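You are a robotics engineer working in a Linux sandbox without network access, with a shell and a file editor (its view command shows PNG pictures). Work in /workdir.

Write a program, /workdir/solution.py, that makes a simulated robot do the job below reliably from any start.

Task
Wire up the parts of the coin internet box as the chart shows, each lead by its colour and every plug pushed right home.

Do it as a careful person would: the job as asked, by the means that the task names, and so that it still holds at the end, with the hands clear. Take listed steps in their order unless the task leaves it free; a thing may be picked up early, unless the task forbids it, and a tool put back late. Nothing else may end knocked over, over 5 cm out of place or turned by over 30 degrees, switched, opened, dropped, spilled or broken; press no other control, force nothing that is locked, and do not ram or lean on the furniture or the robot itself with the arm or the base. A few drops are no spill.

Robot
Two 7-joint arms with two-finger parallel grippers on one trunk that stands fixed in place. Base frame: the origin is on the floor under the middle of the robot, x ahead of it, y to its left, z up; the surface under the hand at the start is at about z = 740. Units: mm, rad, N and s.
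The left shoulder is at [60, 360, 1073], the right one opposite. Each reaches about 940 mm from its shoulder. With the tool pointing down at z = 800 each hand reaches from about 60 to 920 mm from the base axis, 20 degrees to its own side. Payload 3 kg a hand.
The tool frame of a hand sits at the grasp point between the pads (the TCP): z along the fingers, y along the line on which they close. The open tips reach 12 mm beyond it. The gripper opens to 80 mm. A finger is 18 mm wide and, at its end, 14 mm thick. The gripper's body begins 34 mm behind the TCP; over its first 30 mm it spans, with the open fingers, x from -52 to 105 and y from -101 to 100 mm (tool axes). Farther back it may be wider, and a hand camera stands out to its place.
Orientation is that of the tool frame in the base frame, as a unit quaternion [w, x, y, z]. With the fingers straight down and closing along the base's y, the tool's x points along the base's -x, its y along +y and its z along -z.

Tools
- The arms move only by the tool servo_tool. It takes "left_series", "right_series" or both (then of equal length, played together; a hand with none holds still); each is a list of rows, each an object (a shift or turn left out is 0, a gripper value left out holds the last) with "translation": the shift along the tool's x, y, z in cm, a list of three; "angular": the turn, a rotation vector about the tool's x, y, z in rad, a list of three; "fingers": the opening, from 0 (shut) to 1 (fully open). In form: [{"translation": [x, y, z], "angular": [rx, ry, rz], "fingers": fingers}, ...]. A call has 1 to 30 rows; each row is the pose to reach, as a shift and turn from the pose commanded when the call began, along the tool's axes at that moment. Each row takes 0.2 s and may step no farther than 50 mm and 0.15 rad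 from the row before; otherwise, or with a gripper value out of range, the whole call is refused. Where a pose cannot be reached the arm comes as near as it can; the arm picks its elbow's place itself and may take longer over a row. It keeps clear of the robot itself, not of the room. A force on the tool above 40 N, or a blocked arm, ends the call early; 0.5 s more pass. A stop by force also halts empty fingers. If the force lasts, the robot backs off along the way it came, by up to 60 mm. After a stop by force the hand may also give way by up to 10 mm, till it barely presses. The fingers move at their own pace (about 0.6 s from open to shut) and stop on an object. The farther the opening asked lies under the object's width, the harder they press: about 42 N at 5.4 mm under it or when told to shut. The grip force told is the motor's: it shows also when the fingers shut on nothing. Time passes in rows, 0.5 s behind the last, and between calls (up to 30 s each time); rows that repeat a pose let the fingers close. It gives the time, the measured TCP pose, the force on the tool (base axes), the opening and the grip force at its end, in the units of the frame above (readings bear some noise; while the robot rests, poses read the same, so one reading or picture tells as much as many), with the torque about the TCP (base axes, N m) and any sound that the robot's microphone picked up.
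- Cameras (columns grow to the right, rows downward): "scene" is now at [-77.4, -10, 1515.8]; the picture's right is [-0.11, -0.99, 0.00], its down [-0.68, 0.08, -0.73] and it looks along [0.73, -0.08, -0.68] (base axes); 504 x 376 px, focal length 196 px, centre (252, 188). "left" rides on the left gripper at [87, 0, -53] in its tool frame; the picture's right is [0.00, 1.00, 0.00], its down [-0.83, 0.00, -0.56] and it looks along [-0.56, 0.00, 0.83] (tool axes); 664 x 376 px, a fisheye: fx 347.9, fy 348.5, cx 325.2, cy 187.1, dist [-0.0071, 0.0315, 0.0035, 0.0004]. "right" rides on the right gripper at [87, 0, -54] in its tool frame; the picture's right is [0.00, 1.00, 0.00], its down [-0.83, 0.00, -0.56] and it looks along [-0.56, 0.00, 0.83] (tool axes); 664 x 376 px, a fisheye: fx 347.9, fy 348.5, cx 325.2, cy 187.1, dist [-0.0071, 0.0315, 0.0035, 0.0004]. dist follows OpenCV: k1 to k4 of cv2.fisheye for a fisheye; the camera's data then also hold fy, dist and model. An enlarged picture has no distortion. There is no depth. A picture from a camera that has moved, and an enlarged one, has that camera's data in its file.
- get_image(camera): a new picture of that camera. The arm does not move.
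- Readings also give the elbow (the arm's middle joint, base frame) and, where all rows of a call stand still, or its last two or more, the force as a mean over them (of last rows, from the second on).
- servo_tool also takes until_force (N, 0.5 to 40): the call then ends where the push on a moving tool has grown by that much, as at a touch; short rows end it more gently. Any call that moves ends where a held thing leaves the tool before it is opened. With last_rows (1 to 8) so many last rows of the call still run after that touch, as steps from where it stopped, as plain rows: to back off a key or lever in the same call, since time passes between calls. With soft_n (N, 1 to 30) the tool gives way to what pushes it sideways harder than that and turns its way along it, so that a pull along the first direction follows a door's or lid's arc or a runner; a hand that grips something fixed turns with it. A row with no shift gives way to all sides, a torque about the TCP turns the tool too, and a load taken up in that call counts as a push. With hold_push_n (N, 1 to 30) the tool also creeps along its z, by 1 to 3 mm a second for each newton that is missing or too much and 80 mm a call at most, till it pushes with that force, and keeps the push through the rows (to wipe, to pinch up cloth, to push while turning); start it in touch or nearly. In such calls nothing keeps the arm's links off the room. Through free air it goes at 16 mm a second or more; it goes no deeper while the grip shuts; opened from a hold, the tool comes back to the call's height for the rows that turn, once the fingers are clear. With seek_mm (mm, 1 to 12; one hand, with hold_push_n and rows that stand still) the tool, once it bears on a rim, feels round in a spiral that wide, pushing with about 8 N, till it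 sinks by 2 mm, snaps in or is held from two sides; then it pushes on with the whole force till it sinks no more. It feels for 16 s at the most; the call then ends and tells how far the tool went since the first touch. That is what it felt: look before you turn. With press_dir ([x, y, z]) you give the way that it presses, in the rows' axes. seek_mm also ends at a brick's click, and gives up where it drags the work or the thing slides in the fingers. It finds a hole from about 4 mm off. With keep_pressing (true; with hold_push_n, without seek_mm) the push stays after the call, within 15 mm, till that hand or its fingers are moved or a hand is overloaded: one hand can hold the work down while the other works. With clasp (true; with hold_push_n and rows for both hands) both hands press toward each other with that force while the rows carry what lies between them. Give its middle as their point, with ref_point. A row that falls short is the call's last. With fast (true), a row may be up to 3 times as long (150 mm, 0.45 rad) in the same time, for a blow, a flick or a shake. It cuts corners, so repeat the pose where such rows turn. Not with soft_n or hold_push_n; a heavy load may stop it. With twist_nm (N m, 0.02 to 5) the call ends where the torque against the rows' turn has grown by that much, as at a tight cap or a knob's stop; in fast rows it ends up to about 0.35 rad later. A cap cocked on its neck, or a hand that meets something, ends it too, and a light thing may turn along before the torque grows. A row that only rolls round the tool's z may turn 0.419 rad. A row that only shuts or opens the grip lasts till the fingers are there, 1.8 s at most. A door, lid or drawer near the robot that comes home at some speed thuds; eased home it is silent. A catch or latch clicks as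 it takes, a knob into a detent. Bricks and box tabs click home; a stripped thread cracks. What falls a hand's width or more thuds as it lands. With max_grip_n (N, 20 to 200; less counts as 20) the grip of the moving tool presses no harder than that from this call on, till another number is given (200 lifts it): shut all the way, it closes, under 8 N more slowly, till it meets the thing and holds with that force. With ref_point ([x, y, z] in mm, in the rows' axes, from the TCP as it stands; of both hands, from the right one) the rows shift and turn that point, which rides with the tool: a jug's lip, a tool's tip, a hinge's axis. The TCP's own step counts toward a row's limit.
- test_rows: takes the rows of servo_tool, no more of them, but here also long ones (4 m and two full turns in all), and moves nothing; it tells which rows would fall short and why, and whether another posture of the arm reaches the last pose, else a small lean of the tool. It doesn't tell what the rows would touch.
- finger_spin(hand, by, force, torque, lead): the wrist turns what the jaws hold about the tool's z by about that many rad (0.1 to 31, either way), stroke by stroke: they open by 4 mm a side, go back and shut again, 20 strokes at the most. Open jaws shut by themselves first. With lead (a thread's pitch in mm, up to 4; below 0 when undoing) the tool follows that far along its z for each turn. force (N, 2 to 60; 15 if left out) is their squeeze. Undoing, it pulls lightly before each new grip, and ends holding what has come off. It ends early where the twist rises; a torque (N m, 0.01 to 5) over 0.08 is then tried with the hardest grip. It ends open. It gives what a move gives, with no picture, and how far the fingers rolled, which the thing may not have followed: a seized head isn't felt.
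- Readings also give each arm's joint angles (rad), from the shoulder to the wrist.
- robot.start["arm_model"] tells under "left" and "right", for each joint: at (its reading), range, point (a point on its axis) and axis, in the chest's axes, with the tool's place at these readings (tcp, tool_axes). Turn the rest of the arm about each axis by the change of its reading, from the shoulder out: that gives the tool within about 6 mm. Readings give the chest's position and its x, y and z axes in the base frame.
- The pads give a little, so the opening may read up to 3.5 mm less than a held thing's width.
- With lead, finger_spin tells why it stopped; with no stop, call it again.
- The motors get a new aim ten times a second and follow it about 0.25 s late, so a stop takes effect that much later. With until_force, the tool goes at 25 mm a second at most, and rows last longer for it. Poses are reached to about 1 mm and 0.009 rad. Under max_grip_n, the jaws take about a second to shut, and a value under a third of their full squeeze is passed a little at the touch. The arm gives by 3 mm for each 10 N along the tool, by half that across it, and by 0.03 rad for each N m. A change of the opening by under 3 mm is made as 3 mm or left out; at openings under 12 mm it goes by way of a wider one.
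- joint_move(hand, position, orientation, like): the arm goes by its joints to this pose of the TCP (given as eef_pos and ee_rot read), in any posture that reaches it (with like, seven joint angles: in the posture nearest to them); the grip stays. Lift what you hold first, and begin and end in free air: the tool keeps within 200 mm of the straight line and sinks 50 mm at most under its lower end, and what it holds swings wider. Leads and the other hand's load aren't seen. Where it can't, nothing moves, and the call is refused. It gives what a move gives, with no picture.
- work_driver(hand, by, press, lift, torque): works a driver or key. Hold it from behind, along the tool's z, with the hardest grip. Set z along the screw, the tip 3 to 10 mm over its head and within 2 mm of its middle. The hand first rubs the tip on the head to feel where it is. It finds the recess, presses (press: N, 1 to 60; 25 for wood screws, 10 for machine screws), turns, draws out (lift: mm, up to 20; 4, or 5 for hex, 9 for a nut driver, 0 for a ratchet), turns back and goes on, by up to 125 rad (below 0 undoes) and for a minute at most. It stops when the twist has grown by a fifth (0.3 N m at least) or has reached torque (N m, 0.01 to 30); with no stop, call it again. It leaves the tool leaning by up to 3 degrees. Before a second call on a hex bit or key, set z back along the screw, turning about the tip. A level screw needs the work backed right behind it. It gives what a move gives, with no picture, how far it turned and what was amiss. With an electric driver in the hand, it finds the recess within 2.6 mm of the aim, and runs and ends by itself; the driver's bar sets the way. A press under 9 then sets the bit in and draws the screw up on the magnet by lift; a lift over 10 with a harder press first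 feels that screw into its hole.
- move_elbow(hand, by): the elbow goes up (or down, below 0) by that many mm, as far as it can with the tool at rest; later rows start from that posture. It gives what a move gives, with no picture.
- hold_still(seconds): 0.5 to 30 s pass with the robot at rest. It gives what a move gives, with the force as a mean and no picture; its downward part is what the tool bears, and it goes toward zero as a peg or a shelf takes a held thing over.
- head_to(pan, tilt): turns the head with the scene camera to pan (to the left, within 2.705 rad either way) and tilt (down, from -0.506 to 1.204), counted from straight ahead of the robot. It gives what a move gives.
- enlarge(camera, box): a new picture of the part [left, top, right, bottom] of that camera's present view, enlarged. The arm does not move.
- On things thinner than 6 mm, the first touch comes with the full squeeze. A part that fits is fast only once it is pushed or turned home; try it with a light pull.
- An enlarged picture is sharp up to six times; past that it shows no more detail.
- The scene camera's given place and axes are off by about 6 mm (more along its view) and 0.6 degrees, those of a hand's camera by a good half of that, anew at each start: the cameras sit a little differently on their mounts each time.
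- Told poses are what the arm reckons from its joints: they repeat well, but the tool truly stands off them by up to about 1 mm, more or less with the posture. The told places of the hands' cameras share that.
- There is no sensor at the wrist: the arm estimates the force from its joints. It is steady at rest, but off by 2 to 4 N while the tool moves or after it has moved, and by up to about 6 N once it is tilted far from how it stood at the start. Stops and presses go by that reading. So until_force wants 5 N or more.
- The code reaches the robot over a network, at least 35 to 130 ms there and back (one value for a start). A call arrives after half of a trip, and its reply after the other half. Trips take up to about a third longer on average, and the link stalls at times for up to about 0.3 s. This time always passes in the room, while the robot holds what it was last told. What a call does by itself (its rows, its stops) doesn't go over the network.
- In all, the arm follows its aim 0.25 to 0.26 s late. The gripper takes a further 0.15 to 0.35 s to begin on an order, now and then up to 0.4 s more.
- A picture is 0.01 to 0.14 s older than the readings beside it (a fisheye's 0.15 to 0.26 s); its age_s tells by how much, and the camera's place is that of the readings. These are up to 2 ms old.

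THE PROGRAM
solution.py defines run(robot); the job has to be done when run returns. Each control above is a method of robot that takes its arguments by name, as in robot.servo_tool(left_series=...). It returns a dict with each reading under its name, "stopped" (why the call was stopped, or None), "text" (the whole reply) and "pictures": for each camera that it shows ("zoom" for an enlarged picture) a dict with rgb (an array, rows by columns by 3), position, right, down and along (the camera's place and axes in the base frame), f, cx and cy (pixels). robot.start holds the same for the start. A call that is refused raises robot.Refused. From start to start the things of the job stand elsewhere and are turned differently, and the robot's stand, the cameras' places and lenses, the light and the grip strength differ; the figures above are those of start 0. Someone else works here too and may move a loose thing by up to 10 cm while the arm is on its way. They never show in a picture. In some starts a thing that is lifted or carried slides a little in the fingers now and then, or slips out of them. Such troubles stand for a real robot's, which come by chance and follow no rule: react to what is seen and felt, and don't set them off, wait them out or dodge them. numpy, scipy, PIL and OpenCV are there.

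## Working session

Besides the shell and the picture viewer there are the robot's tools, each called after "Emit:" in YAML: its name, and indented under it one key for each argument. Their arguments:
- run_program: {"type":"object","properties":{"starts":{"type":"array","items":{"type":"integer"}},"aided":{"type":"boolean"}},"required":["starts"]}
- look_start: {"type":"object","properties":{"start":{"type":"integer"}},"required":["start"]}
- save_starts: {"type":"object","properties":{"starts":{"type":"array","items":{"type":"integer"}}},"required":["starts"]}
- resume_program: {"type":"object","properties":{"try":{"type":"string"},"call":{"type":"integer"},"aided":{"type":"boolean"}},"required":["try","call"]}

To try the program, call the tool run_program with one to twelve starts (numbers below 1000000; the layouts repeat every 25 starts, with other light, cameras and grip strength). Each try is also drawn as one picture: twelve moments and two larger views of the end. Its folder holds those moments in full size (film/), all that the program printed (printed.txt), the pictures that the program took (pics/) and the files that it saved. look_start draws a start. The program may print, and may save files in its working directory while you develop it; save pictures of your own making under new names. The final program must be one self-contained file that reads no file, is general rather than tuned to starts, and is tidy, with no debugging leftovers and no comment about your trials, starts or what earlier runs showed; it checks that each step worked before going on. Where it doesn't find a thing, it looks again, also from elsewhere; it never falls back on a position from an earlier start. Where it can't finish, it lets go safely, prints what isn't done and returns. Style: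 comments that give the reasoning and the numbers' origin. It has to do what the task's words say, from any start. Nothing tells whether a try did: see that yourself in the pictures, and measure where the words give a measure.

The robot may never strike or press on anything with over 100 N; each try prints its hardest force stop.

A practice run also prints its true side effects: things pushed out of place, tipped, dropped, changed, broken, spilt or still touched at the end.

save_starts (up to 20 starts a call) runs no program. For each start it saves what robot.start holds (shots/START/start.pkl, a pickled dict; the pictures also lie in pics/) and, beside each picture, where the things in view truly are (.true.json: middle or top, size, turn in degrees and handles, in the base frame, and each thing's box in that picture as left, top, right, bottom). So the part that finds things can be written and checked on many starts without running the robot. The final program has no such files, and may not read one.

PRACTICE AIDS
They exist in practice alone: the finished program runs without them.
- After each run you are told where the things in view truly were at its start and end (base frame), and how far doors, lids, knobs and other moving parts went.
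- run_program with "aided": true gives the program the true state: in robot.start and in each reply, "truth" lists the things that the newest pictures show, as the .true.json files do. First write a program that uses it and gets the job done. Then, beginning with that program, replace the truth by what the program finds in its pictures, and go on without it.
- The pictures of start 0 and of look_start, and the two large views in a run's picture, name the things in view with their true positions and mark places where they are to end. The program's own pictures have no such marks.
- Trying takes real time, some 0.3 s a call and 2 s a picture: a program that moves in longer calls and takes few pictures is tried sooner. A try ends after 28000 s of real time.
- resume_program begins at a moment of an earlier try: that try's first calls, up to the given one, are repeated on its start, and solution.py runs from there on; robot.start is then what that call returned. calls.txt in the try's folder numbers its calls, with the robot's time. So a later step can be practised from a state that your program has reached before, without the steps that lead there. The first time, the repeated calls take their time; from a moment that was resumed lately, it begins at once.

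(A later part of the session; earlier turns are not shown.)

```bash
cd /workdir; wc -l src/*.py; cat build.sh; cat src/6_plan.py
```

```text
   196 src/1_things.py
   332 src/2_vision.py
   298 src/3_arms.py
   234 src/4_table.py
   145 src/5_ahead.py
   485 src/6_plan.py
   302 src/7_work.py
    65 src/9_dev.py
  2057 total
#!/bin/bash
# build.sh dev | final
cd /workdir
if [ "$1" = final ]; then cat src/[1-8]_*.py > solution.py; else cat src/[1-9]_*.py > solution.py; fi
python3 -c "import ast;ast.parse(open('solution.py').read())" && wc -l solution.py
# ------------------------------------------------------------------ planning

# pose and opening are those of the grip; goal is a socket, or the pose at which to let go, after the poses in way.
Step = namedtuple("Step", "cost action plug hand pose opening goal way", defaults=[()])

MARGIN = 1.3  # least gap to anything fixed; the calibrated hand is good to under 1 mm
CARRY = 62.0  # lift that takes a held plug over the seated ones, whose tops are at 50
SHIFT = 26.0  # lift that takes it over lying plugs; no more, since its cable drags what lies on it

# Side grips as (pitch, TCP behind the body's front, cost).  The hand leans so that it clears the
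# boxes' faces, but beyond 33 its camera meets the table.  Only the steep grip clears the antenna.
SIDE_GRIPS = ((25, 18.0, 0.0), (28, 21.0, 0.3), (31, 23.8, 0.6))
# Heights of the pads' lowest edge: deep for a firm hold, or just over a loose cable.
SIDE_HEIGHTS = ((2.8, 0.0), (4.8, 0.5))
# End-to-end pinches as (extra yaw, pitch, the pads' lowest edge short of the plug's axis, cost).
# The steeper ones reach nearer the boxes; the last turn the camera away over their tops.
PINCHES = ((0, 25, 3.5, 0.0), (0, 29, 3.5, 0.3), (0, 33, 3.5, 0.8), (0, 33, 5.0, 1.5), (0, 35, 6.0, 2.5),
           (180, -33, 4.0, 3.0), (180, -36, 5.5, 3.5))
PINCH_HEIGHT, PINCH_OPENING = 8.8, 64.0  # the pads pass over cables, and round a plug 52 long
# A plug held end to end rolls as the hand's pitch changes; past 41 degrees it falls on its face.
ROLLS, ROLL_ANGLE = ((0, 33, 3.5, 0.0), (180, -37, 3.5, 0.0)), 70.0

# Places where a plug may be put, all within the survey's pictures.
SPOT_X, SPOT_Y = np.arange(-216.0, -7, 8), np.arange(-636.0, 441, 12)
SPOTS = np.array(list(itertools.product(SPOT_X, SPOT_Y)))


def nearest_spots(places):
    return (np.abs(places[:, :1] - SPOT_X).argmin(1) * len(SPOT_Y) + np.abs(places[:, 1:2] - SPOT_Y).argmin(1))


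def way_down(pose):
    """Waypoints to just over a grip, coming from the robot's side to stay off the boxes."""
    return [shifted(pose, x=-35, z=85), shifted(pose, x=-6, z=32), shifted(pose, z=15)]


def way_across(pose, goal):
    """From a grip on the table to just over the pose at which to let go."""
    way = [shifted(pose, x=-3, z=12), shifted(pose, x=-12, z=SHIFT)]
    if pose[0] > -53:  # straight out first, since turning takes room
        way.append(np.r_[-65.0, way[-1][1:]])
    return [*way, shifted(goal, z=SHIFT), shifted(goal, z=9)]


def way_to_socket(pose, ready):
    """From a side grip on the table to the pose ready in front of a socket.

    The hand turns to face the boxes while it is still far enough out to do so.
    """
    over = np.r_[min(pose[0] - 6, OPEN_X - 8), pose[1], pose[2] + CARRY, pose[3:]]
    facing = np.r_[-95.0, ready[1], pose[2] + CARRY, ready[3:]]
    return [shifted(pose, z=15), shifted(pose, x=-6, z=32), over, facing, shifted(ready, x=-8, z=8), ready]


def hold_of(plug, pose):
    """Where the middle of the plug is in the tool once the jaws have centred it."""
    return (plug.place - pose[:3]) @ tool_axes(pose) * (1, 0, 1)


def home_pose(step):
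    return pose_with(hold_of(step.plug, step.pose), seated(step.goal).place, 0.0, step.pose[4])


def heading_of(way):
    return np.degrees(np.arctan2(way[..., 1], way[..., 0]))


def run_of(cable, index):
    """The direction of a traced cable at one of its points."""
    way = cable[index + 2] - cable[max(index - 2, 0)]
    return way / np.linalg.norm(way)


def buckling(push):
    """The cost of pushing a cable that far along itself.  It follows a pull, but a push bends it in some direction."""
    return (np.clip(push - 20, 0, None) / 48) ** 2


def chain_of(cable, index, unseen):
    """Links of a cable from its point at index back to its plug.  unseen: cable between the two that wasn't traced."""
    beyond = np.linspace(0, unseen + HALF_BODY + RELIEF, int(unseen / 24) + 2)[1:]
    return [*cable[index::-4], *(cable[0] + np.outer(beyond, -run_of(cable, 0)))]


def trailing(chain, goals):
    """Where the far end of a chain ends up when its first link is drawn straight to each goal."""
    links = [np.tile(point, (len(goals), 1)) for point in chain]
    for share in np.linspace(0, 1, 13)[1:]:
        links[0] = chain[0] + share * (goals - chain[0])
        for n in range(1, len(chain)):
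            links[n] = tethered(links[n], links[n - 1], np.linalg.norm(chain[n] - chain[n - 1]))
    return links[-1]


def cheapest(steps, is_possible):
    return next(filter(is_possible, sorted(steps, key=lambda step: step.cost)), None)


class Planner:
    """Chooses the next step for one look at the table.

    Costs are in no unit: 1 is a slight drawback, and 10 a likely failure.
    """

    def __init__(self, table, history):
        self.table, self.arms, self.history = table, table.arms, history
        places = {socket: np.array([table.edge, socket.y]) for socket in table.open}  # for plugs not seen
        places.update({self.socket_for(plug): plug.place[:2].copy() for plug in table.plugs})
        on_top = {(colour, plug.colour) for plug in table.plugs for colour in table.lying_on(plug)}
        self.outlook = Outlook(places, on_top, table.edge)
        self.prospects = functools.cache(self.prospects)
        self.missing = list(self.missing_plugs())
        self.hanging = [plug for plug in self.missing if plug.place[0] < table.edge + 35]

    def socket_for(self, plug):
        """A lead's left plug goes to its left socket, so that the cable doesn't cross itself."""
        def alike(things):
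            return [thing for thing in things if (thing.colour, thing.kind) == (plug.colour, plug.kind)]

        sockets, twins = alike(self.table.open), [twin for twin in alike(self.table.plugs) if twin is not plug]
        if twins:
            return sockets[0] if plug.place[1] > twins[0].place[1] else sockets[-1]
        return min(sockets, key=lambda socket: abs(socket.y - plug.place[1]))

    def prospects(self, socket):
        """How the trouble to come would grow if the plug for that socket were moved to each of SPOTS."""
        now, colour = self.outlook, socket.colour
        places = {**now.places, socket: SPOTS}
        for twin in now.leads[colour] - {socket}:
            places[twin] = shoved(places[twin], SPOTS, span_of(colour), now.slack(colour))
        on_top = now.on_top | {(colour, other) for other in CABLE_LENGTH}
        return Outlook(places, on_top, now.edge).after() - now.after()

    def past(self, plug, action, since=0):
        """The earlier steps of that kind that left the plug where it is."""
        return [step for step in self.history[since:] if step.action == action and step.plug.colour == plug.colour
                and np.linalg.norm(step.plug.place - plug.place) < 14]

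    def on_its_side(self, plug):
        """Whether a grip has shown it to lie so, and nothing was done about that since."""
        cures = [number for number, step in enumerate(self.history)
                 if step.action in ("roll", "straighten") and step.plug.colour == plug.colour]
        return bool(self.past(plug, "on its side", since=max(cures, default=0)))

    def count(self, plug, action):
        """How often that was done to its lead."""
        return sum(step.action == action and step.plug.colour == plug.colour for step in self.history)

    def fits(self, pose, opening, but=None):
        """Whether the hand can come down to that pose."""
        plugs = [plug for plug in (*self.table.plugs, *self.table.half_in.values()) if plug is not but]
        way = [pose, shifted(pose, z=5), shifted(pose, z=10), *way_down(pose), np.mean(way_down(pose)[:2], 0)]
        return all(self.arms.clearance(at, opening, plugs) >= MARGIN for at in way)

    def priced(self, step):
        """Adds the cost of cables in the way, and of earlier tries, the more so the more alike they were."""
        tries = sum(2.0 + 2.0 * (past.hand == step.hand) * ((np.abs(past.pose - step.pose).max() < (20, 2.5)).sum())
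                    for past in self.past(step.plug, step.action))
        cables = self.table.clutter(step.pose, step.opening) + self.table.overhang(step.pose, step.opening)
        return step._replace(cost=step.cost + tries + cables + self.table.caught(step))

    # Steps that end in a socket.

    def side_grips(self, plug, socket, hands):
        """Ways to take a plug by its sides, camera behind it, that also work at its socket."""
        for hand, askew, (pitch, back, lean_cost), (height, height_cost) in itertools.product(
                hands, (0, 12, -12, 24, -24), SIDE_GRIPS, SIDE_HEIGHTS):
            # The jaws square up a plug that lies askew, about the middle of the pads' touch.
            yaw = wrist_yaw(hand, plug.heading + askew)
            touch = plug.place + turn(plug.heading)[:, 0] * (HALF_BODY - back + 3)
            pose = pose_with(PAD_EDGE, (0, 0, height), yaw, pitch)
            pose[:2] = (touch - 3 * turn(yaw)[:, 0])[:2]
            step = Step(lean_cost + height_cost + (askew / 17) ** 2, "plug in", plug, hand, pose, None, socket)
            strain = self.arms.strain(hand, pose) + self.arms.strain(hand, home_pose(step))
            if np.isfinite(strain) and self.arms.clearance(home_pose(step), plug.kind.width + 8) >= MARGIN:
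                for room, room_cost in ((16, 0.0), (8, 0.6)):
                    opening = plug.kind.width + room + 30 * abs(np.sin(np.radians(askew)))
                    yield step._replace(cost=step.cost + room_cost + strain, opening=opening)

    def plug_in(self, plug, hands=HANDS):
        """The best way to plug it in straight from where it lies, or None."""
        steps = map(self.priced, self.side_grips(plug, self.socket_for(plug), hands))
        return cheapest(steps, lambda step: self.fits(step.pose, step.opening))

    def press(self, socket):
        """The best way to take hold of a plug that stands in its socket, or None."""
        plug, steps = self.table.half_in[socket], []
        if socket in self.arms.seated and self.past(plug, "press"):  # once is enough for a latched one
            return None
        for hand, (pitch, back, cost) in itertools.product(HANDS, SIDE_GRIPS):
            pose = pose_with(PAD_EDGE, (0, socket.y, SOCKET_Z - 3.2), 0.0, pitch)
            pose[0] = plug.place[0] + HALF_BODY - back
            cost += self.arms.strain(hand, pose) + 3 * len(self.past(plug, "press"))
            step = Step(cost, "press", plug, hand, pose, plug.kind.width + 12, socket)
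            if np.isfinite(cost) and self.arms.clearance(home_pose(step), step.opening) >= MARGIN:
                steps.append(step)
        return cheapest(steps, lambda step: self.fits(step.pose, step.opening))

    # Steps that end on the table.

    def mess(self, plug, spots):
        """How bad each spot is to lie on: it should be bare, away from other plugs and well on the table."""
        table, brink = self.table, self.table.edge - spots[:, 0]
        around = np.array(list(itertools.product((-14, 0, 14), (-24, -8, 8, 24))))
        others = np.min([gaps for name, gaps in table.gaps.items() if name != tint(plug.colour)], 0)
        costs = (np.clip(8 - others[cells(spots[:, None] + around)], 0, 8).mean(1) / 2
                 + np.clip(brink + 70, 0, None) / 18 + np.clip(brink + 35, 0, None) / 5)
        for other in table.plugs:
            if other is not plug:
                costs += np.clip(65 - np.linalg.norm(spots - other.place[:2], axis=1), 0, None) / 16
        return costs

    def spot_costs(self, plug, spots):
        """How bad each spot is as a new place for that plug, which should also ease what is to come."""
        costs = (self.mess(plug, spots) + np.clip(spots[:, 0] - OPEN_X + 8, 0, 30) / 30
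                 + self.prospects(self.socket_for(plug))[nearest_spots(spots)])
        return np.where(np.linalg.norm(spots - plug.place[:2], axis=1) < 25, np.inf, costs)

    def tether(self, colour, places, height, length):
        """Infinite where that much cable won't reach, with 25 to spare, from the lead's fixed end to a place."""
        anchor = self.table.anchor(colour)
        if anchor is None:
            return 0.0
        stretch = np.hypot(np.linalg.norm(places - anchor[:2], axis=1), anchor[2] - height)
        return np.where(stretch > length - 25, np.inf, 0)

    def carry_costs(self, plug, start, goals, length):
        """What it does to the rest if a point of that plug's cable is carried from start to each goal.

        length is the cable from that point on to the lead's other end.
        """
        table, anchor = self.table, self.table.anchor(plug.colour)
        costs = np.linalg.norm(goals - start, axis=1) / 150 + self.tether(plug.colour, goals, 0, length)
        end = start if anchor is None else np.array([KNEE_X, anchor[1]])
        for twin in table.plugs:
            if twin.colour == plug.colour and twin is not plug:
                place, reach = twin.place[:2], length + HALF_BODY + RELIEF
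                end = shoved(place, goals, reach, reach - np.linalg.norm(place - start))
                # Shoved along the board, it may end right against it, where no grip fits.
                jammed = (place[0] > -60) & ((end - place) @ (place - start) > 0)
                costs += np.clip(np.linalg.norm(end - place, axis=1) / 40, 0, 1) * (self.mess(twin, end) + 4 * jammed)
        for other in table.plugs:  # the cable should not be laid over them
            if other.colour != plug.colour:
                costs += np.clip(4 - distance_to_line(other.place[:2], [goals, tethered(end, goals, 250)]) / 7, 0, 2.5)
        return costs

    def can_carry(self, step):
        return self.fits(step.goal, step.opening, step.plug) and all(
            self.arms.clearance(at, step.opening) >= MARGIN for at in np.linspace(*step.way[-3:-1], 6))

    def first_with_goal(self, grips, with_goal):
        """The best of the few cheapest grips that fit and have somewhere to go, or None."""
        grips = sorted(map(self.priced, grips), key=lambda step: step.cost)
        grips = itertools.islice((step for step in grips if self.fits(step.pose, step.opening)), 8)
        return cheapest(itertools.islice(filter(None, map(with_goal, grips)), 3), bool)

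    def pinches(self, action, plug, hands, sides, kinds, height):
        """Ways to take a plug end to end: the hand then lies along the boxes."""
        for hand, side, askew, (flip, pitch, short, cost) in itertools.product(
                hands, sides, (0, 7, -7, 14, -14), kinds):
            lean = plug.heading + side
            edge = (*(plug.place - short * turn(lean)[:, 0])[:2], height)
            pose = pose_with(PAD_EDGE * (np.sign(pitch), 1, 1), edge, wrist_yaw(hand, lean + askew + flip), pitch)
            cost += (askew / 10) ** 2 + self.arms.strain(hand, pose) + (wrapped(pose[3]) / 130) ** 2
            if np.isfinite(cost) and self.arms.clearance(pose, PINCH_OPENING) >= MARGIN:
                yield Step(cost, action, plug, hand, pose, PINCH_OPENING, None)

    def with_resting_place(self, step):
        """A pinch with the best pose to put its plug down at, or None.

        That is a good spot from which a side grip works.  The plug is turned somewhat
        toward the boxes, because its cable turns it back when it is let go.
        """
        table, plug, socket = self.table, step.plug, self.socket_for(step.plug)
        place, heading = plug.place[:2], np.sign(plug.heading) * max(min(abs(plug.heading), 68), abs(plug.heading) - 55)
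        back, backs = (places - (HALF_BODY + RELIEF) * turn(facing)[:2, 0]
                       for places, facing in ((place, plug.heading), (SPOTS, heading)))
        costs = (self.spot_costs(plug, SPOTS) + self.carry_costs(plug, back, backs, CABLE_LENGTH[plug.colour])
                 + buckling((place - SPOTS) @ turn(plug.heading)[:2, 0])
                 + table.hurdles(place, SPOTS) + table.winds(plug, place, SPOTS))
        costs[near_boxes(SPOTS) | (SPOTS[:, 0] < table.edge + 40)] = np.inf
        middle, height, pitch = plug.place, plug.place[2], step.pose[4]
        if step.action == "roll":  # it is let go just over the table, since the pads then lie beside it
            middle, height = np.r_[place, plug.kind.width / 2], plug.kind.width / 2 + 3.5
            pitch -= np.sign(pitch) * ROLL_ANGLE
        hold = (middle - step.pose[:3]) @ tool_axes(step.pose)
        for best in np.argsort(costs)[:200]:
            goal = pose_with(hold, (*SPOTS[best], height), step.pose[3] + heading - plug.heading, pitch)
            whole = step._replace(cost=step.cost + costs[best] + self.arms.strain(step.hand, goal),
                                  goal=goal, way=way_across(step.pose, goal))
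            if np.isfinite(whole.cost) and self.can_carry(whole):
                settled = Plug(plug.colour, plug.kind, (*SPOTS[best], plug.place[2]), heading + np.sign(heading) * 15)
                if any(self.arms.clearance(grip.pose, grip.opening) >= MARGIN
                       for grip in self.side_grips(settled, socket, HANDS)):
                    return whole
        return None

    def fetch(self, plug, hands=HANDS):
        """The best way to carry it to a better place, or None."""
        return self.first_with_goal(self.pinches("fetch", plug, hands, (90, -90), PINCHES, PINCH_HEIGHT),
                                    self.with_resting_place)

    def roll(self, plug, hands=HANDS):
        """The best way to roll it off its side, or None.  If its cable has rolled it back, the other way."""
        side, height = 90 * (-1) ** self.count(plug, "roll"), plug.kind.width / 2 + 2.9  # the pads just miss the cone
        return self.first_with_goal(self.pinches("roll", plug, hands, [side], ROLLS, height), self.with_resting_place)

    def with_taut_goal(self, step):
        """A pinch with the best pose at which its cable lies straight, with 30 to spare, or None.

        The table is so narrow that this runs well across the socket's axis, where a pull leaves the latch alone.
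        """
        table, plug = self.table, step.plug
        anchor, place = table.anchor(plug.colour)[:2], plug.place[:2]
        spare = CABLE_LENGTH[plug.colour] + HALF_BODY + RELIEF - np.linalg.norm(SPOTS - anchor, axis=1)
        spots = SPOTS[(np.abs(spare - 30) < 6) & (SPOTS[:, 0] < OPEN_X - 20) & (SPOTS[:, 0] > table.edge + 40)]
        turns = wrapped(heading_of(spots - anchor) - plug.heading)
        costs = (self.mess(plug, spots) + (turns / 90) ** 2
                 + table.hurdles(place, spots) + table.winds(plug, place, spots))
        hold = (plug.place - step.pose[:3]) @ tool_axes(step.pose)
        for best in np.argsort(costs):
            goal = pose_with(hold, (*spots[best], plug.place[2]), step.pose[3] + turns[best], step.pose[4])
            whole = step._replace(cost=step.cost + costs[best] + self.arms.strain(step.hand, goal),
                                  goal=goal, way=way_across(step.pose, goal))
            if np.isfinite(whole.cost) and self.can_carry(whole):
                return whole
        return None

    def straighten(self, plug, hands=HANDS):
        """The best way to pull its cable taut against the lead's fixed end, or None."""
        return self.first_with_goal(self.pinches("straighten", plug, hands, (90, -90), PINCHES, PINCH_HEIGHT),
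                                    self.with_taut_goal)

    def lay_flat(self, plug):
        """The next cure for a plug on its side, or None.

        A loose lead simply rolls over.  With its other end in, a kink in the cable
        would roll the plug back, so straightening and rolling take turns.
        """
        if self.table.anchor(plug.colour) is None or self.count(plug, "straighten") > self.count(plug, "roll"):
            return self.roll(plug)
        return self.straighten(plug) or self.roll(plug)

    def cable_from(self, plug):
        """Its cable as traced, and how much of it is unseen before that.  A plug that wasn't found has no match."""
        if plug.match:
            return self.table.cable_of(plug), 0.0
        cable = self.table.cable_to_missing(plug.colour)[::-1]
        return cable, max(CABLE_LENGTH[plug.colour] - len(cable) * STRIDE, 10)

    def cable_grips(self, action, plug, cable, hands):
        """Ways to take a cable that lies on the table, fingers upright; goal tells at which of its points."""
        # The nearer to its plug, the surer the result, above all if the plug is to be lifted.
        indices, far = (range(3, 50, 2), 60) if action == "tug" else ((0, 1, 2, *range(3, 30, 2)), 15)
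        for index, hand, flip, askew in itertools.product(indices, hands, (0, 180), (0, 25, -25)):
            if index < len(cable) - 2 and self.table.gaps[tint(plug.colour)][cells(cable[index])] < 1:
                yaw = wrist_yaw(hand, heading_of(run_of(cable, index)) + 180 + flip + askew)
                pose = np.r_[cable[index], PAD_EDGE[2] + MARGIN + 0.1, yaw, 0.0]
                cost = index * STRIDE / far + (askew / 25) ** 2 + self.arms.strain(hand, pose)
                if np.isfinite(cost) and pose[0] > self.table.edge:
                    yield Step(cost, action, plug, hand, pose, 24.0, index)
                    if not askew:
                        yield Step(cost + 0.8, action, plug, hand, pose, 14.0, index)

    def with_tug_goal(self, step, cable, unseen):
        """A cable grip with the best pose to draw it to, or None."""
        plug, index, start = step.plug, step.goal, step.pose[:2]
        chain, run = chain_of(cable, index, unseen), run_of(cable, index)
        goals = SPOTS[::2][(np.linalg.norm(SPOTS[::2] - start, axis=1) < 260) & (np.abs(SPOTS[::2, 1] + 80) < 480)]
        ways, length = goals - start, CABLE_LENGTH[plug.colour] - index * STRIDE - unseen
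        swings = np.clip(wrapped(heading_of(ways) - heading_of(run)), -50, 50)  # the jaws turn toward the pull
        # What trails is less sure than what is carried, so the goal has to be good for a tenth more or less.
        costs = (np.mean([self.spot_costs(plug, trailing(chain, start + share * ways)) for share in (0.9, 1.1)], 0)
                 + self.carry_costs(plug, start, goals, length)
                 + buckling(0.7 * ways @ run) + np.clip(-ways @ run, 0, None) / 15  # and the plug isn't pushed
                 + self.table.hurdles(start, goals))
        # The next 100 of cable stand stiffly ahead of the jaws.  If a loose plug goes
        # over the edge that way, it takes the whole lead with it once that is let go.
        ahead = min(length + 2 * HALF_BODY + RELIEF, 100) * (self.table.anchor(plug.colour) is None)
        outward = np.clip(-ahead * np.cos(np.radians(heading_of(run) + swings)), 0, None)
        costs[goals[:, 0] - outward < self.table.edge + 40] = np.inf
        for best in np.argsort(costs)[:150]:
            goal = np.r_[goals[best], step.pose[2] + 3, step.pose[3] + swings[best], 0.0]
            whole = step._replace(cost=step.cost + costs[best] + self.arms.strain(step.hand, goal),
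                                  goal=goal, way=way_across(step.pose, goal))
            if np.isfinite(whole.cost) and self.can_carry(whole):
                return whole
        return None

    def tug(self, plug, hands=HANDS):
        """The best way to draw it into the open by its cable, or None."""
        cable, unseen = self.cable_from(plug)
        return self.first_with_goal(self.cable_grips("tug", plug, cable, hands),
                                    lambda step: self.with_tug_goal(step, cable, unseen))

    def with_haul_goal(self, step, cable, unseen):
        """A cable grip with the best way to haul up the plug that hangs from it, or None.

        Merely drawn, the plug would slide along the edge.  So it is lifted till it
        dangles, and then trails behind the hand as that comes down along the table.
        """
        plug, index, start = step.plug, step.goal, step.pose[:2]
        run, length = run_of(cable, index), CABLE_LENGTH[plug.colour] - index * STRIDE - unseen
        lift, side = min(index * STRIDE + unseen + HALF_BODY + RELIEF, 230), np.copysign(1, run[1])
        spots = SPOTS[~near_boxes(SPOTS) & (SPOTS[:, 0] > self.table.edge + 70)]
        spots = spots[np.abs(spots[:, 1] - start[1]) < 260]
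        tops, goals = spots + (0, 0.3 * side * lift), spots + (0, side * lift)
        costs = (self.spot_costs(plug, spots) + self.carry_costs(plug, start, goals, length)
                 + self.tether(plug.colour, tops, lift, length) + buckling(0.7 * (goals - start) @ run))
        yaw = step.pose[3] + wrapped(90 * side - heading_of(run))
        for best in np.argsort(costs)[:150]:
            top, goal = (np.r_[place[best], step.pose[2] + z, yaw, 0.0] for place, z in ((tops, lift + 10), (goals, 3)))
            whole = step._replace(cost=step.cost + costs[best] + self.arms.strain(step.hand, goal), goal=goal,
                                  way=[shifted(step.pose, z=12), shifted(step.pose, z=45), top, shifted(goal, z=9)])
            if np.isfinite(whole.cost) and self.can_carry(whole):
                return whole
        return None

    def haul(self, plug, hands=HANDS):
        """The best way to bring it back from over the table's edge, or None."""
        cable, unseen = self.cable_from(plug)
        return self.first_with_goal(self.cable_grips("haul", plug, cable, hands),
                                    lambda step: self.with_haul_goal(step, cable, unseen))

    def missing_plugs(self):
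        """A stand-in, where its cable was last seen, for each plug that should lie loose and wasn't found."""
        found = {self.socket_for(plug) for plug in self.table.plugs}
        for colour, socket in {socket.colour: socket for socket in self.table.open if socket not in found}.items():
            cable = self.table.cable_to_missing(colour)
            if len(cable) > 2:
                yield Plug(colour, socket.kind, (*cable[-1], 6.0), 0.0)

    # The choice.

    def choose(self):
        """The best step of all, or None."""
        table, outlook = self.table, self.outlook
        options = [(-20, self.press(socket)) for socket in table.half_in]
        # A plug that hangs over the edge comes first.  One that is hidden may yet be uncovered.
        options += [(-30, self.haul(plug)) if plug in self.hanging else (8, self.tug(plug)) for plug in self.missing]
        # A plug under another lead had better wait, and one at the brink had better not.
        delay = {plug: 8 * plug.covered - max(table.edge + 22 - plug.place[0], 0) / 2 for plug in table.plugs}
        stuck = set()
        for plug in table.plugs:
            socket, step = self.socket_for(plug), None if self.on_its_side(plug) else self.plug_in(plug)
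            trouble = outlook.starting_with(socket) - outlook.after()
            trouble += table.winds(plug, plug.place[:2], (-95, socket.y), (-30, socket.y))
            options.append((trouble + delay[plug], step))
            if step is None or step.cost > 5:
                stuck.add(plug)

        def best():
            return min(((rank + step.cost, step) for rank, step in options if step),
                       key=lambda pair: pair[0], default=(np.inf, None))

        for plug in table.plugs:
            # A move that has to be made anyway is no loss; by the boxes, the outlook already counts it.
            # Every move of a lead makes the next one dearer, so that they come to an end.  And a lead
            # that is let go while its other end hangs may slide off the table.
            moves = sum(step.plug.colour == plug.colour and step.action != "plug in" for step in self.history)
            rank = (MOVE_COST * (plug not in stuck or near_boxes(plug.place)) + moves / 2
                    + 20 * any(twin.colour == plug.colour for twin in self.hanging))
            if rank + self.prospects(self.socket_for(plug)).min() + min(delay[plug], 0) < best()[0] - 1:
                step = self.lay_flat(plug) if self.on_its_side(plug) else self.fetch(plug)
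                if step and (plug in stuck or step.cost + delay[plug] < -1):  # unless it has to be, only for a gain
                    options.append((rank + delay[plug], step))
                if plug in stuck:
                    options.append((rank + (6 if self.on_its_side(plug) else 1.5), self.tug(plug)))
        return best()[1]

    def revise(self, step):
        """The same kind of step by the same hand, planned again on what a closer look showed."""
        if step.action == "press":
            return step
        again = getattr(self, step.action.replace(" ", "_"))(step.plug, [step.hand])
        if again is None and step.action in BY_CABLE:
            # A cable in the air shows elsewhere from near by, which breaks its trace.
            place = self.table.nearest_on_cable(step.plug.colour, step.pose[:2])
            if place is not None and self.fits(np.r_[place, step.pose[2:]], step.opening):
                return step._replace(pose=np.r_[place, step.pose[2:]])
        if again is None or (again.cost > step.cost + 6 and not self.past(step.plug, step.action)):
            raise Setback(f"from near by, the {step.plug.colour} lead can't be gripped as planned")
        return again
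```

```bash
cd /workdir; cat src/7_work.py; cat dev/mosl.py; ls runs/028_start237 runs/028_start237/pics | head -40
```

```text
# ---------------------------------------------------------------- the steps

GENTLE = (9.0, 18.0)  # N; pushes that leave the plug as it is in the jaws, even on a socket's rim
FIRM = (27.0, 33.0)  # N; a latch takes 5 to 25, a stop overshoots by 3, and the robot stops at 40
UNDER = 16.0  # a plug held this far under its socket leaves the socket in view
HIGH = 215.0  # from this height on, the whole hand is over the tallest box
MOST_STEPS = 50
# Ways to slip out from under a hooked lead, as changes of pose: back, to each side, and turning.
ESCAPES = ((-10, 0, 0, 0, 0), (-70, 0, 0, 0, 0), (-20, 90, 0, 0, 0), (-20, -150, 0, 0, 0),
           (-20, 60, 0, 50, -30), (0, 0, 0, -100, 0))


def other(hand):
    return HANDS[1 - HANDS.index(hand)]


def parked(arms, hand):
    """High up before its own shoulder, out of the other arm's way."""
    return np.r_[-230.0, arms.shoulder(hand)[1] + 70 * SIDE[hand], 400.0, 0.0, -20.0]


def come_closer(arms, table, step):
    """Parks the other hand and looks at the grip from near by, as steeply as the arm's reach allows."""
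    hand, spot = step.hand, np.r_[step.pose[:2], 6.0]
    views = [camera_facing(spot, 300, pitch, above=14) for pitch in (-12, -4, 4, 12, 20)]
    views = [np.r_[min(view[0], -70), view[1], max(view[2], HIGH), view[3:]] for view in views]
    view = min(views, key=lambda view: arms.strain(hand, view))
    arms.move({other(hand): [parked(arms, other(hand))]})
    arms.move({hand: [view]}, rest=True)
    if step.action != "press":
        table.look_closer(hand, spot, step.plug)


def check_reach(arms, step):
    goal = home_pose(step) if isinstance(step.goal, Socket) else step.goal
    if not arms.can_follow(step.hand, [way_down(step.pose)[0], step.pose, shifted(goal, x=-30, z=20), goal]):
        raise Setback(f"the {step.plug.colour} lead is out of the {step.hand} arm's reach")


def take(arms, step):
    """Comes down round the plug or cable, feeling its way, and shuts lightly.  Returns the opening."""
    hand, above = step.hand, way_down(step.pose)
    arms.move({hand: [np.r_[min(above[0][0], OPEN_X - 25), above[0][1], HIGH, above[0][3:]]]}, step.opening, rest=True)
    arms.move({hand: above})
    # The pads should end a little over the table.  For a cable they go as low as they can,
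    # which may be on another cable that runs under it.
    deeper, higher = (0.6, 6.0) if step.action in BY_CABLE else (0.0, 2.5)
    arms.feel(hand, shifted(step.pose, z=-deeper), TOUCH, 2.0)
    if arms.tool(hand)[0][2] > step.pose[2] + higher:
        raise Setback(f"the fingers landed on something by the {step.plug.colour} lead")
    return arms.grip(hand, 0, 20)


def put_down(arms, hand, pose, opening):
    """Lowers what the hand holds till it touches the table, and lets go."""
    arms.feel(hand, shifted(pose, z=0.5), TOUCH, 2.0)
    arms.grip(hand, opening)


def pinch_again(arms, step, rise):
    arms.grip(step.hand, step.opening, 20)
    arms.feel(step.hand, shifted(arms.pose(step.hand), z=rise), TOUCH, 2.0)
    return arms.grip(step.hand, 0, 20)


def pull_taut(arms, step):
    """Carries a pinched plug to its goal and on along its cable, till that pulls.  6 N take out a sharp kink."""
    hand, (*way, over, low) = step.hand, step.way
    along = turn(step.plug.heading + step.goal[3] - step.pose[3])[:, 0]
    arms.grip(hand, 0)
    arms.move({hand: [*way, over]}, until_force=SNAG)
    arms.feel(hand, shifted(over, *(50 * along)), TOUCH, 2.0)
    arms.arrived(hand)
    arms.move({hand: [over, low]})


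def relocate(arms, step):
    """Moves a plug, by itself or by its cable.  A light grip is enough for that."""
    hand, width = step.hand, take(arms, step)
    # A pinch reads 27 on the body and up to 52 on tip and cone.  A cable reads 3, and its cone up to 8.
    # Tip and cone hold badly, so try for the body higher up, unless it lies on its side, with the tip as high.
    if width > 31 and step.action == "fetch":
        width = pinch_again(arms, step, 3.0)
        if width < 20:
            width = pinch_again(arms, step, -3.0)
    if not (1 < width < (9 if step.action == "haul" else 6) if step.action in BY_CABLE else width > 20):
        raise Setback(f"the grip on the {step.plug.colour} lead reads {width:.1f} mm")
    if step.action == "straighten":
        pull_taut(arms, step)
    else:
        arms.move({hand: step.way}, until_force=SNAG)
    put_down(arms, hand, step.goal, step.opening)


def push(arms, hand, home, forces):
    """Pushes the held plug toward home with one force after another; returns whether its latch clicked.

    A plug may sit some mm off along the fingers, so a push ends by force, not at a place.
    """
    def push_with(force, beyond):
        # The arm gives 1 mm for 3.3 N, so the hand itself never gets more than beyond past home.
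        arms.feel(hand, shifted(home, x=beyond + force / 3.3), force, 13 / force)

    for force in forces:
        push_with(force, 4)
        if "snap" in str(arms.reading.get("heard")):
            push_with(np.clip(force, GENTLE[-1], FIRM[0]).item(), 6)  # it clicks 2 mm before it is right home
            return True
        if arms.opening(hand) < 8:
            raise Setback("the plug slipped out of the jaws")
    return False


def draw_back(arms, hand, x):
    """Draws the held plug straight back to that x, if it is farther in."""
    pose = arms.pose(hand)
    if pose[0] > x + 3:
        arms.feel(hand, np.r_[x, pose[1:]], 35.0, 2.0)
        arms.arrived(hand)


def insert(arms, hand, homes, tip):
    """Feels for the hole at each of the home poses in turn; returns the one at which the plug latched, or None.

    On the rim a plug stops a tip's length short of home.  In the hole it gets as far
    as the latch, 4 to 6 mm short, and only there is it pushed firmly.
    """
    def poke(home):
        draw_back(arms, hand, home[0] - tip - 8)
        arms.move({hand: [shifted(home, x=-tip - 8)]})
        return push(arms, hand, home, GENTLE)

    shorts = []
    for home in homes:
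        if poke(home):
            return home
        shorts.append(home[0] - arms.tool(hand)[0][0])
        if min(shorts) < max(tip, *shorts) - 2.5:
            deepest = homes[np.argmin(shorts)]
            return deepest if (deepest is not home and poke(deepest)) or push(arms, hand, deepest, FIRM) else None
    return None


def aim_at(arms, hand, plug, socket, hold):
    """Home poses to try, the likeliest first, from one picture of both the held plug and its socket."""
    (place, axes), pitch = arms.tool(hand), arms.pose(hand)[4]
    view = arms.look(hand, seated(socket).place - (20, 0, 7), 26)
    target, hole = seated(socket).place, find_socket(view, socket, (3, 3))
    if hole is not None:
        target += hole - (0, socket.y, SOCKET_Z)
    held = Plug(plug.colour, plug.kind, place + axes @ hold, 0.0)
    rear = find_rear_edge(view, held)
    front = find_front_edge(view, held, socket, rear)
    # A plug whose cable held its back up was taken nose down; the hand leans to level it.
    # The two edges give the tilt about 1 degree too large, and a hole takes 3 degrees.
    droop = np.degrees(np.arctan((rear - front) / (2 * HALF_BODY - 1))) - 1
    droop = min(droop, 12) if droop > 3 else 0
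    seen = pose_with(hold + (front + HALF_BODY * np.tan(np.radians(droop))) * axes[2], target, 0.0, pitch + droop)
    # The jaws centre a plug sideways, but its height in them may be 6 mm off.  In case
    # the picture misleads, other heights follow; a hole takes 1.5 mm either way.
    rises = sorted((front + 2.2 * n for n in range(-6, 7) if n or droop), key=abs)[:5]
    return [seen, *(pose_with(hold + rise * axes[2], target, 0.0, pitch) for rise in rises)]


def plug_in(arms, step):
    """Takes a plug from the table, or one that is half in, and pushes it home."""
    hand, plug, socket = step.hand, step.plug, step.goal
    take(arms, step)  # a plug that lies tilted tumbles into place, which would jolt the hand at the full squeeze
    width = arms.grip(hand, 0)
    if abs(width + 0.8 - plug.kind.width) > 1.3:  # the pads give 0.8
        arms.tried.discard(socket)
        on_side = abs(width + 0.8 - plug.kind.height) < 0.7
        raise (OnItsSide if on_side else Setback)(f"the grip on the {plug.colour} plug reads {width:.1f} mm")
    hold = hold_of(plug, arms.pose(hand))
    home = pose_with(hold, seated(socket).place, 0.0, step.pose[4])
    ready = shifted(home, x=-plug.kind.tip - 8, z=-UNDER)
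    if step.action == "plug in":
        arms.move({hand: way_to_socket(arms.pose(hand), ready)}, until_force=SNAG)
    latched_at = None
    if socket in arms.seated:  # a latch that still holds doesn't click again
        push(arms, hand, home, GENTLE + FIRM[:1])
        latched_at = home
    elif step.action == "press" and push(arms, hand, home, GENTLE + FIRM):
        latched_at = home
    for _ in range(2):
        if latched_at is None:
            draw_back(arms, hand, ready[0])
            arms.move({hand: [ready]}, rest=True, until_force=SNAG)
            if abs(arms.opening(hand) - width) > 1:
                raise Setback(f"the {plug.colour} plug slipped")
            arms.tried.add(socket)
            latched_at = insert(arms, hand, aim_at(arms, hand, plug, socket, hold), plug.kind.tip)
    if latched_at is None:
        draw_back(arms, hand, ready[0])
        raise Setback(f"the {plug.colour} plug did not latch in {socket.name}")
    arms.seated.add(socket)
    arms.latches[socket] += 1
    # Take the push off before the jaws open, or the hand would spring into the box.
    arms.servo({hand: [np.r_[arms.tool(hand)[0][0] - 0.5, latched_at[1:]]] * 2})
    arms.grip(hand, plug.kind.width + 10)
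    arms.move({hand: [shifted(arms.pose(hand), x=-3, z=14), shifted(arms.pose(hand), x=-15, z=35)]},
              but=socket, until_force=SNAG)


def let_go(arms, step):
    """After a setback: lays whatever the hand still holds back where it came from, and opens it."""
    hand, pose = step.hand, arms.pose(step.hand)
    if arms.reading[f"{hand}_gripper_force"] < 5:
        return
    rest = step.pose
    if step.action == "press":  # it came from the socket; it goes on the table before it
        rest = np.r_[OPEN_X, rest[1], rest[2] - SOCKET_Z + 6.5, rest[3:]]
    try:
        if arms.opening(hand) > 1 and np.linalg.norm((pose - step.pose)[:3]) > 6:
            level = rest[2] + (CARRY if isinstance(step.goal, Socket) else SHIFT)
            out = np.r_[min(pose[0], -95 if abs(pose[3]) < 30 else OPEN_X - 8), pose[1], level, pose[3:]]
            over = np.r_[min(rest[0] - 6, OPEN_X - 8), rest[1], level, rest[3:]]
            if np.linalg.norm((pose - rest)[:2]) < 15:
                out = over = pose
            arms.move({hand: [out, over, *way_down(rest)[1:]]}, until_force=SNAG + 6)
            put_down(arms, hand, rest, step.opening)
    finally:
        arms.grip(hand, step.opening)


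def lift_clear(arms, hand, force):
    """Takes an empty hand up out of the leads, unless one pulls on it with that force."""
    pose = arms.pose(hand)
    if pose[2] < 75:
        arms.move({hand: [shifted(pose, x=-3, z=14), np.r_[pose[0] - 10, pose[1], 80, pose[3:]]]}, until_force=force)
    if pose[2] < HIGH - 5:
        # Wide open, the fingers can't carry a plug off between them.
        top = np.r_[min(pose[0] - 20, OPEN_X - 25), pose[1], max(pose[2], 150), pose[3:]]
        arms.move({hand: [top, np.r_[top[:2], HIGH, top[3:]]]}, FULL_OPENING, until_force=force)


def rise(arms, hand):
    """Lifts the hand clear.  If it has hooked a lead, it slackens that and slips out to some side."""
    for escape in ESCAPES:
        try:
            return lift_clear(arms, hand, SNAG)
        except Setback as setback:
            print("Setback:", setback)
        pose = arms.pose(hand)
        low = np.r_[pose[:2], min(pose[2] + 14, 85), pose[3:]]
        with contextlib.suppress(Setback):
            arms.move({hand: [low, low + escape]}, 30 if pose[2] > 75 else None, until_force=SNAG)
    return lift_clear(arms, hand, 30)  # at worst that pulls a plug out, which the next look shows


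def stand_over_table(arms, postures):
    """Brings both hands to their survey poses, undoing any twist that the arms have taken on."""
    for hand in HANDS:
        rise(arms, hand)
    try:
        arms.move({hand: [survey_pose(hand)] for hand in HANDS}, FULL_OPENING, rest=True)
        twisted = [hand for hand in postures if np.abs(arms.joints(hand) - postures[hand]).max() > 1.0]
    except Setback:
        twisted = list(postures)
    for hand in twisted:
        arms.take_posture(hand, survey_pose(hand), postures[hand])
    if twisted:
        arms.move({hand: [survey_pose(hand)] for hand in HANDS}, rest=True)


def wire_up(arms):
    arms.move({hand: [survey_pose(hand)] for hand in HANDS}, rest=True)
    postures, history, edge, idle = {hand: arms.joints(hand) for hand in HANDS}, [], None, 0
    while len(history) < MOST_STEPS and idle < 3:
        table = Table(arms, edge)
        planner, edge = Planner(table, history), table.edge
        step = planner.choose()
        if step is None and len(arms.seated) == len(SOCKETS):
            return
        if step is None:
            idle += 1
        else:
            try:
                come_closer(arms, table, step)
                step = planner.revise(step)
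                check_reach(arms, step)
                (plug_in if isinstance(step.goal, Socket) else relocate)(arms, step)
            except (Setback, arms.robot.Refused) as setback:
                print("Setback:", setback)
                with contextlib.suppress(Setback):
                    let_go(arms, step)
                if isinstance(setback, OnItsSide):
                    step = step._replace(action="on its side")
            history.append(step)
        stand_over_table(arms, postures)


def run(robot):
    arms = Arms(robot)
    try:
        calibrate(arms)
        wire_up(arms)
    except (Setback, robot.Refused) as setback:
        print("Stopped:", setback)
    undone = [socket.name for socket in SOCKETS if socket not in arms.seated]
    print("Not plugged in: " + ", ".join(undone) if undone else "All nine plugs are home.")
# like mosaic.py, but only the left half, larger
from mosaic import *
ims=[]
for a in sys.argv[1:]:
    if 'start' in a: L=looks(a)
    else:
        m=mosaic(L,int(a));m[325:]=m[324];cv2.putText(m,f'{L[0]["run"][-3:]} {a}',(5,350),0,.9,(255,255,0),2);ims.append(m[:,:760])
save(sheet(ims,3,600))
runs/028_start237:
calls.txt
film
film.png
log.pkl
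log.txt
pics
printed.txt
solution.py

runs/028_start237/pics:
513_zoom.json
513_zoom.png
514_left.json
514_left.png
515_right.json
515_right.png
517_zoom.json
517_zoom.png
518_zoom.json
518_zoom.png
519_zoom.json
519_zoom.png
520_zoom.json
520_zoom.png
523_zoom.json
523_zoom.png
534_zoom.json
534_zoom.png
535_zoom.json
535_zoom.png
536_zoom.json
536_zoom.png
537_zoom.json
537_zoom.png
540_zoom.json
540_zoom.png
552_zoom.json
552_zoom.png
553_zoom.json
```

```bash
cd /workdir; cat runs/028_start237/calls.txt | tail -170 | cut -c1-110 | grep -n -i -E "image|enlarge" | head -80
```

```text
4:457 1035.5 s enlarge
5:458 1035.7 s enlarge
6:459 1035.9 s enlarge
7:460 1036.1 s enlarge
8:461 1036.3 s get_image
9:462 1036.4 s get_image
11:464 1038.0 s enlarge
12:465 1038.3 s enlarge
13:466 1038.5 s enlarge
14:467 1038.8 s enlarge
17:470 1046.1 s enlarge
28:481 1070.6 s enlarge
29:482 1070.8 s enlarge
30:483 1071.0 s enlarge
31:484 1071.2 s enlarge
34:487 1076.7 s enlarge
45:498 1114.9 s enlarge
46:499 1115.1 s enlarge
47:500 1115.3 s enlarge
48:501 1115.5 s enlarge
51:504 1120.9 s enlarge
62:515 1144.9 s enlarge
63:516 1145.1 s enlarge
64:517 1145.3 s enlarge
65:518 1145.6 s enlarge
68:521 1151.2 s enlarge
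80:533 1179.6 s enlarge
81:534 1179.9 s enlarge
82:535 1180.1 s enlarge
83:536 1180.3 s enlarge
86:539 1185.7 s enlarge
97:550 1209.6 s enlarge
98:551 1209.8 s enlarge
99:552 1210.0 s enlarge
100:553 1210.2 s enlarge
103:556 1215.5 s enlarge
119:572 1252.6 s enlarge
120:573 1252.8 s enlarge
121:574 1253.0 s enlarge
122:575 1253.2 s enlarge
125:578 1258.6 s enlarge
136:589 1284.4 s enlarge
137:590 1284.7 s enlarge
138:591 1284.8 s enlarge
139:592 1285.0 s enlarge
142:595 1290.8 s enlarge
154:607 1319.7 s enlarge
155:608 1319.9 s enlarge
156:609 1320.2 s enlarge
157:610 1320.4 s enlarge
160:613 1325.7 s enlarge
```

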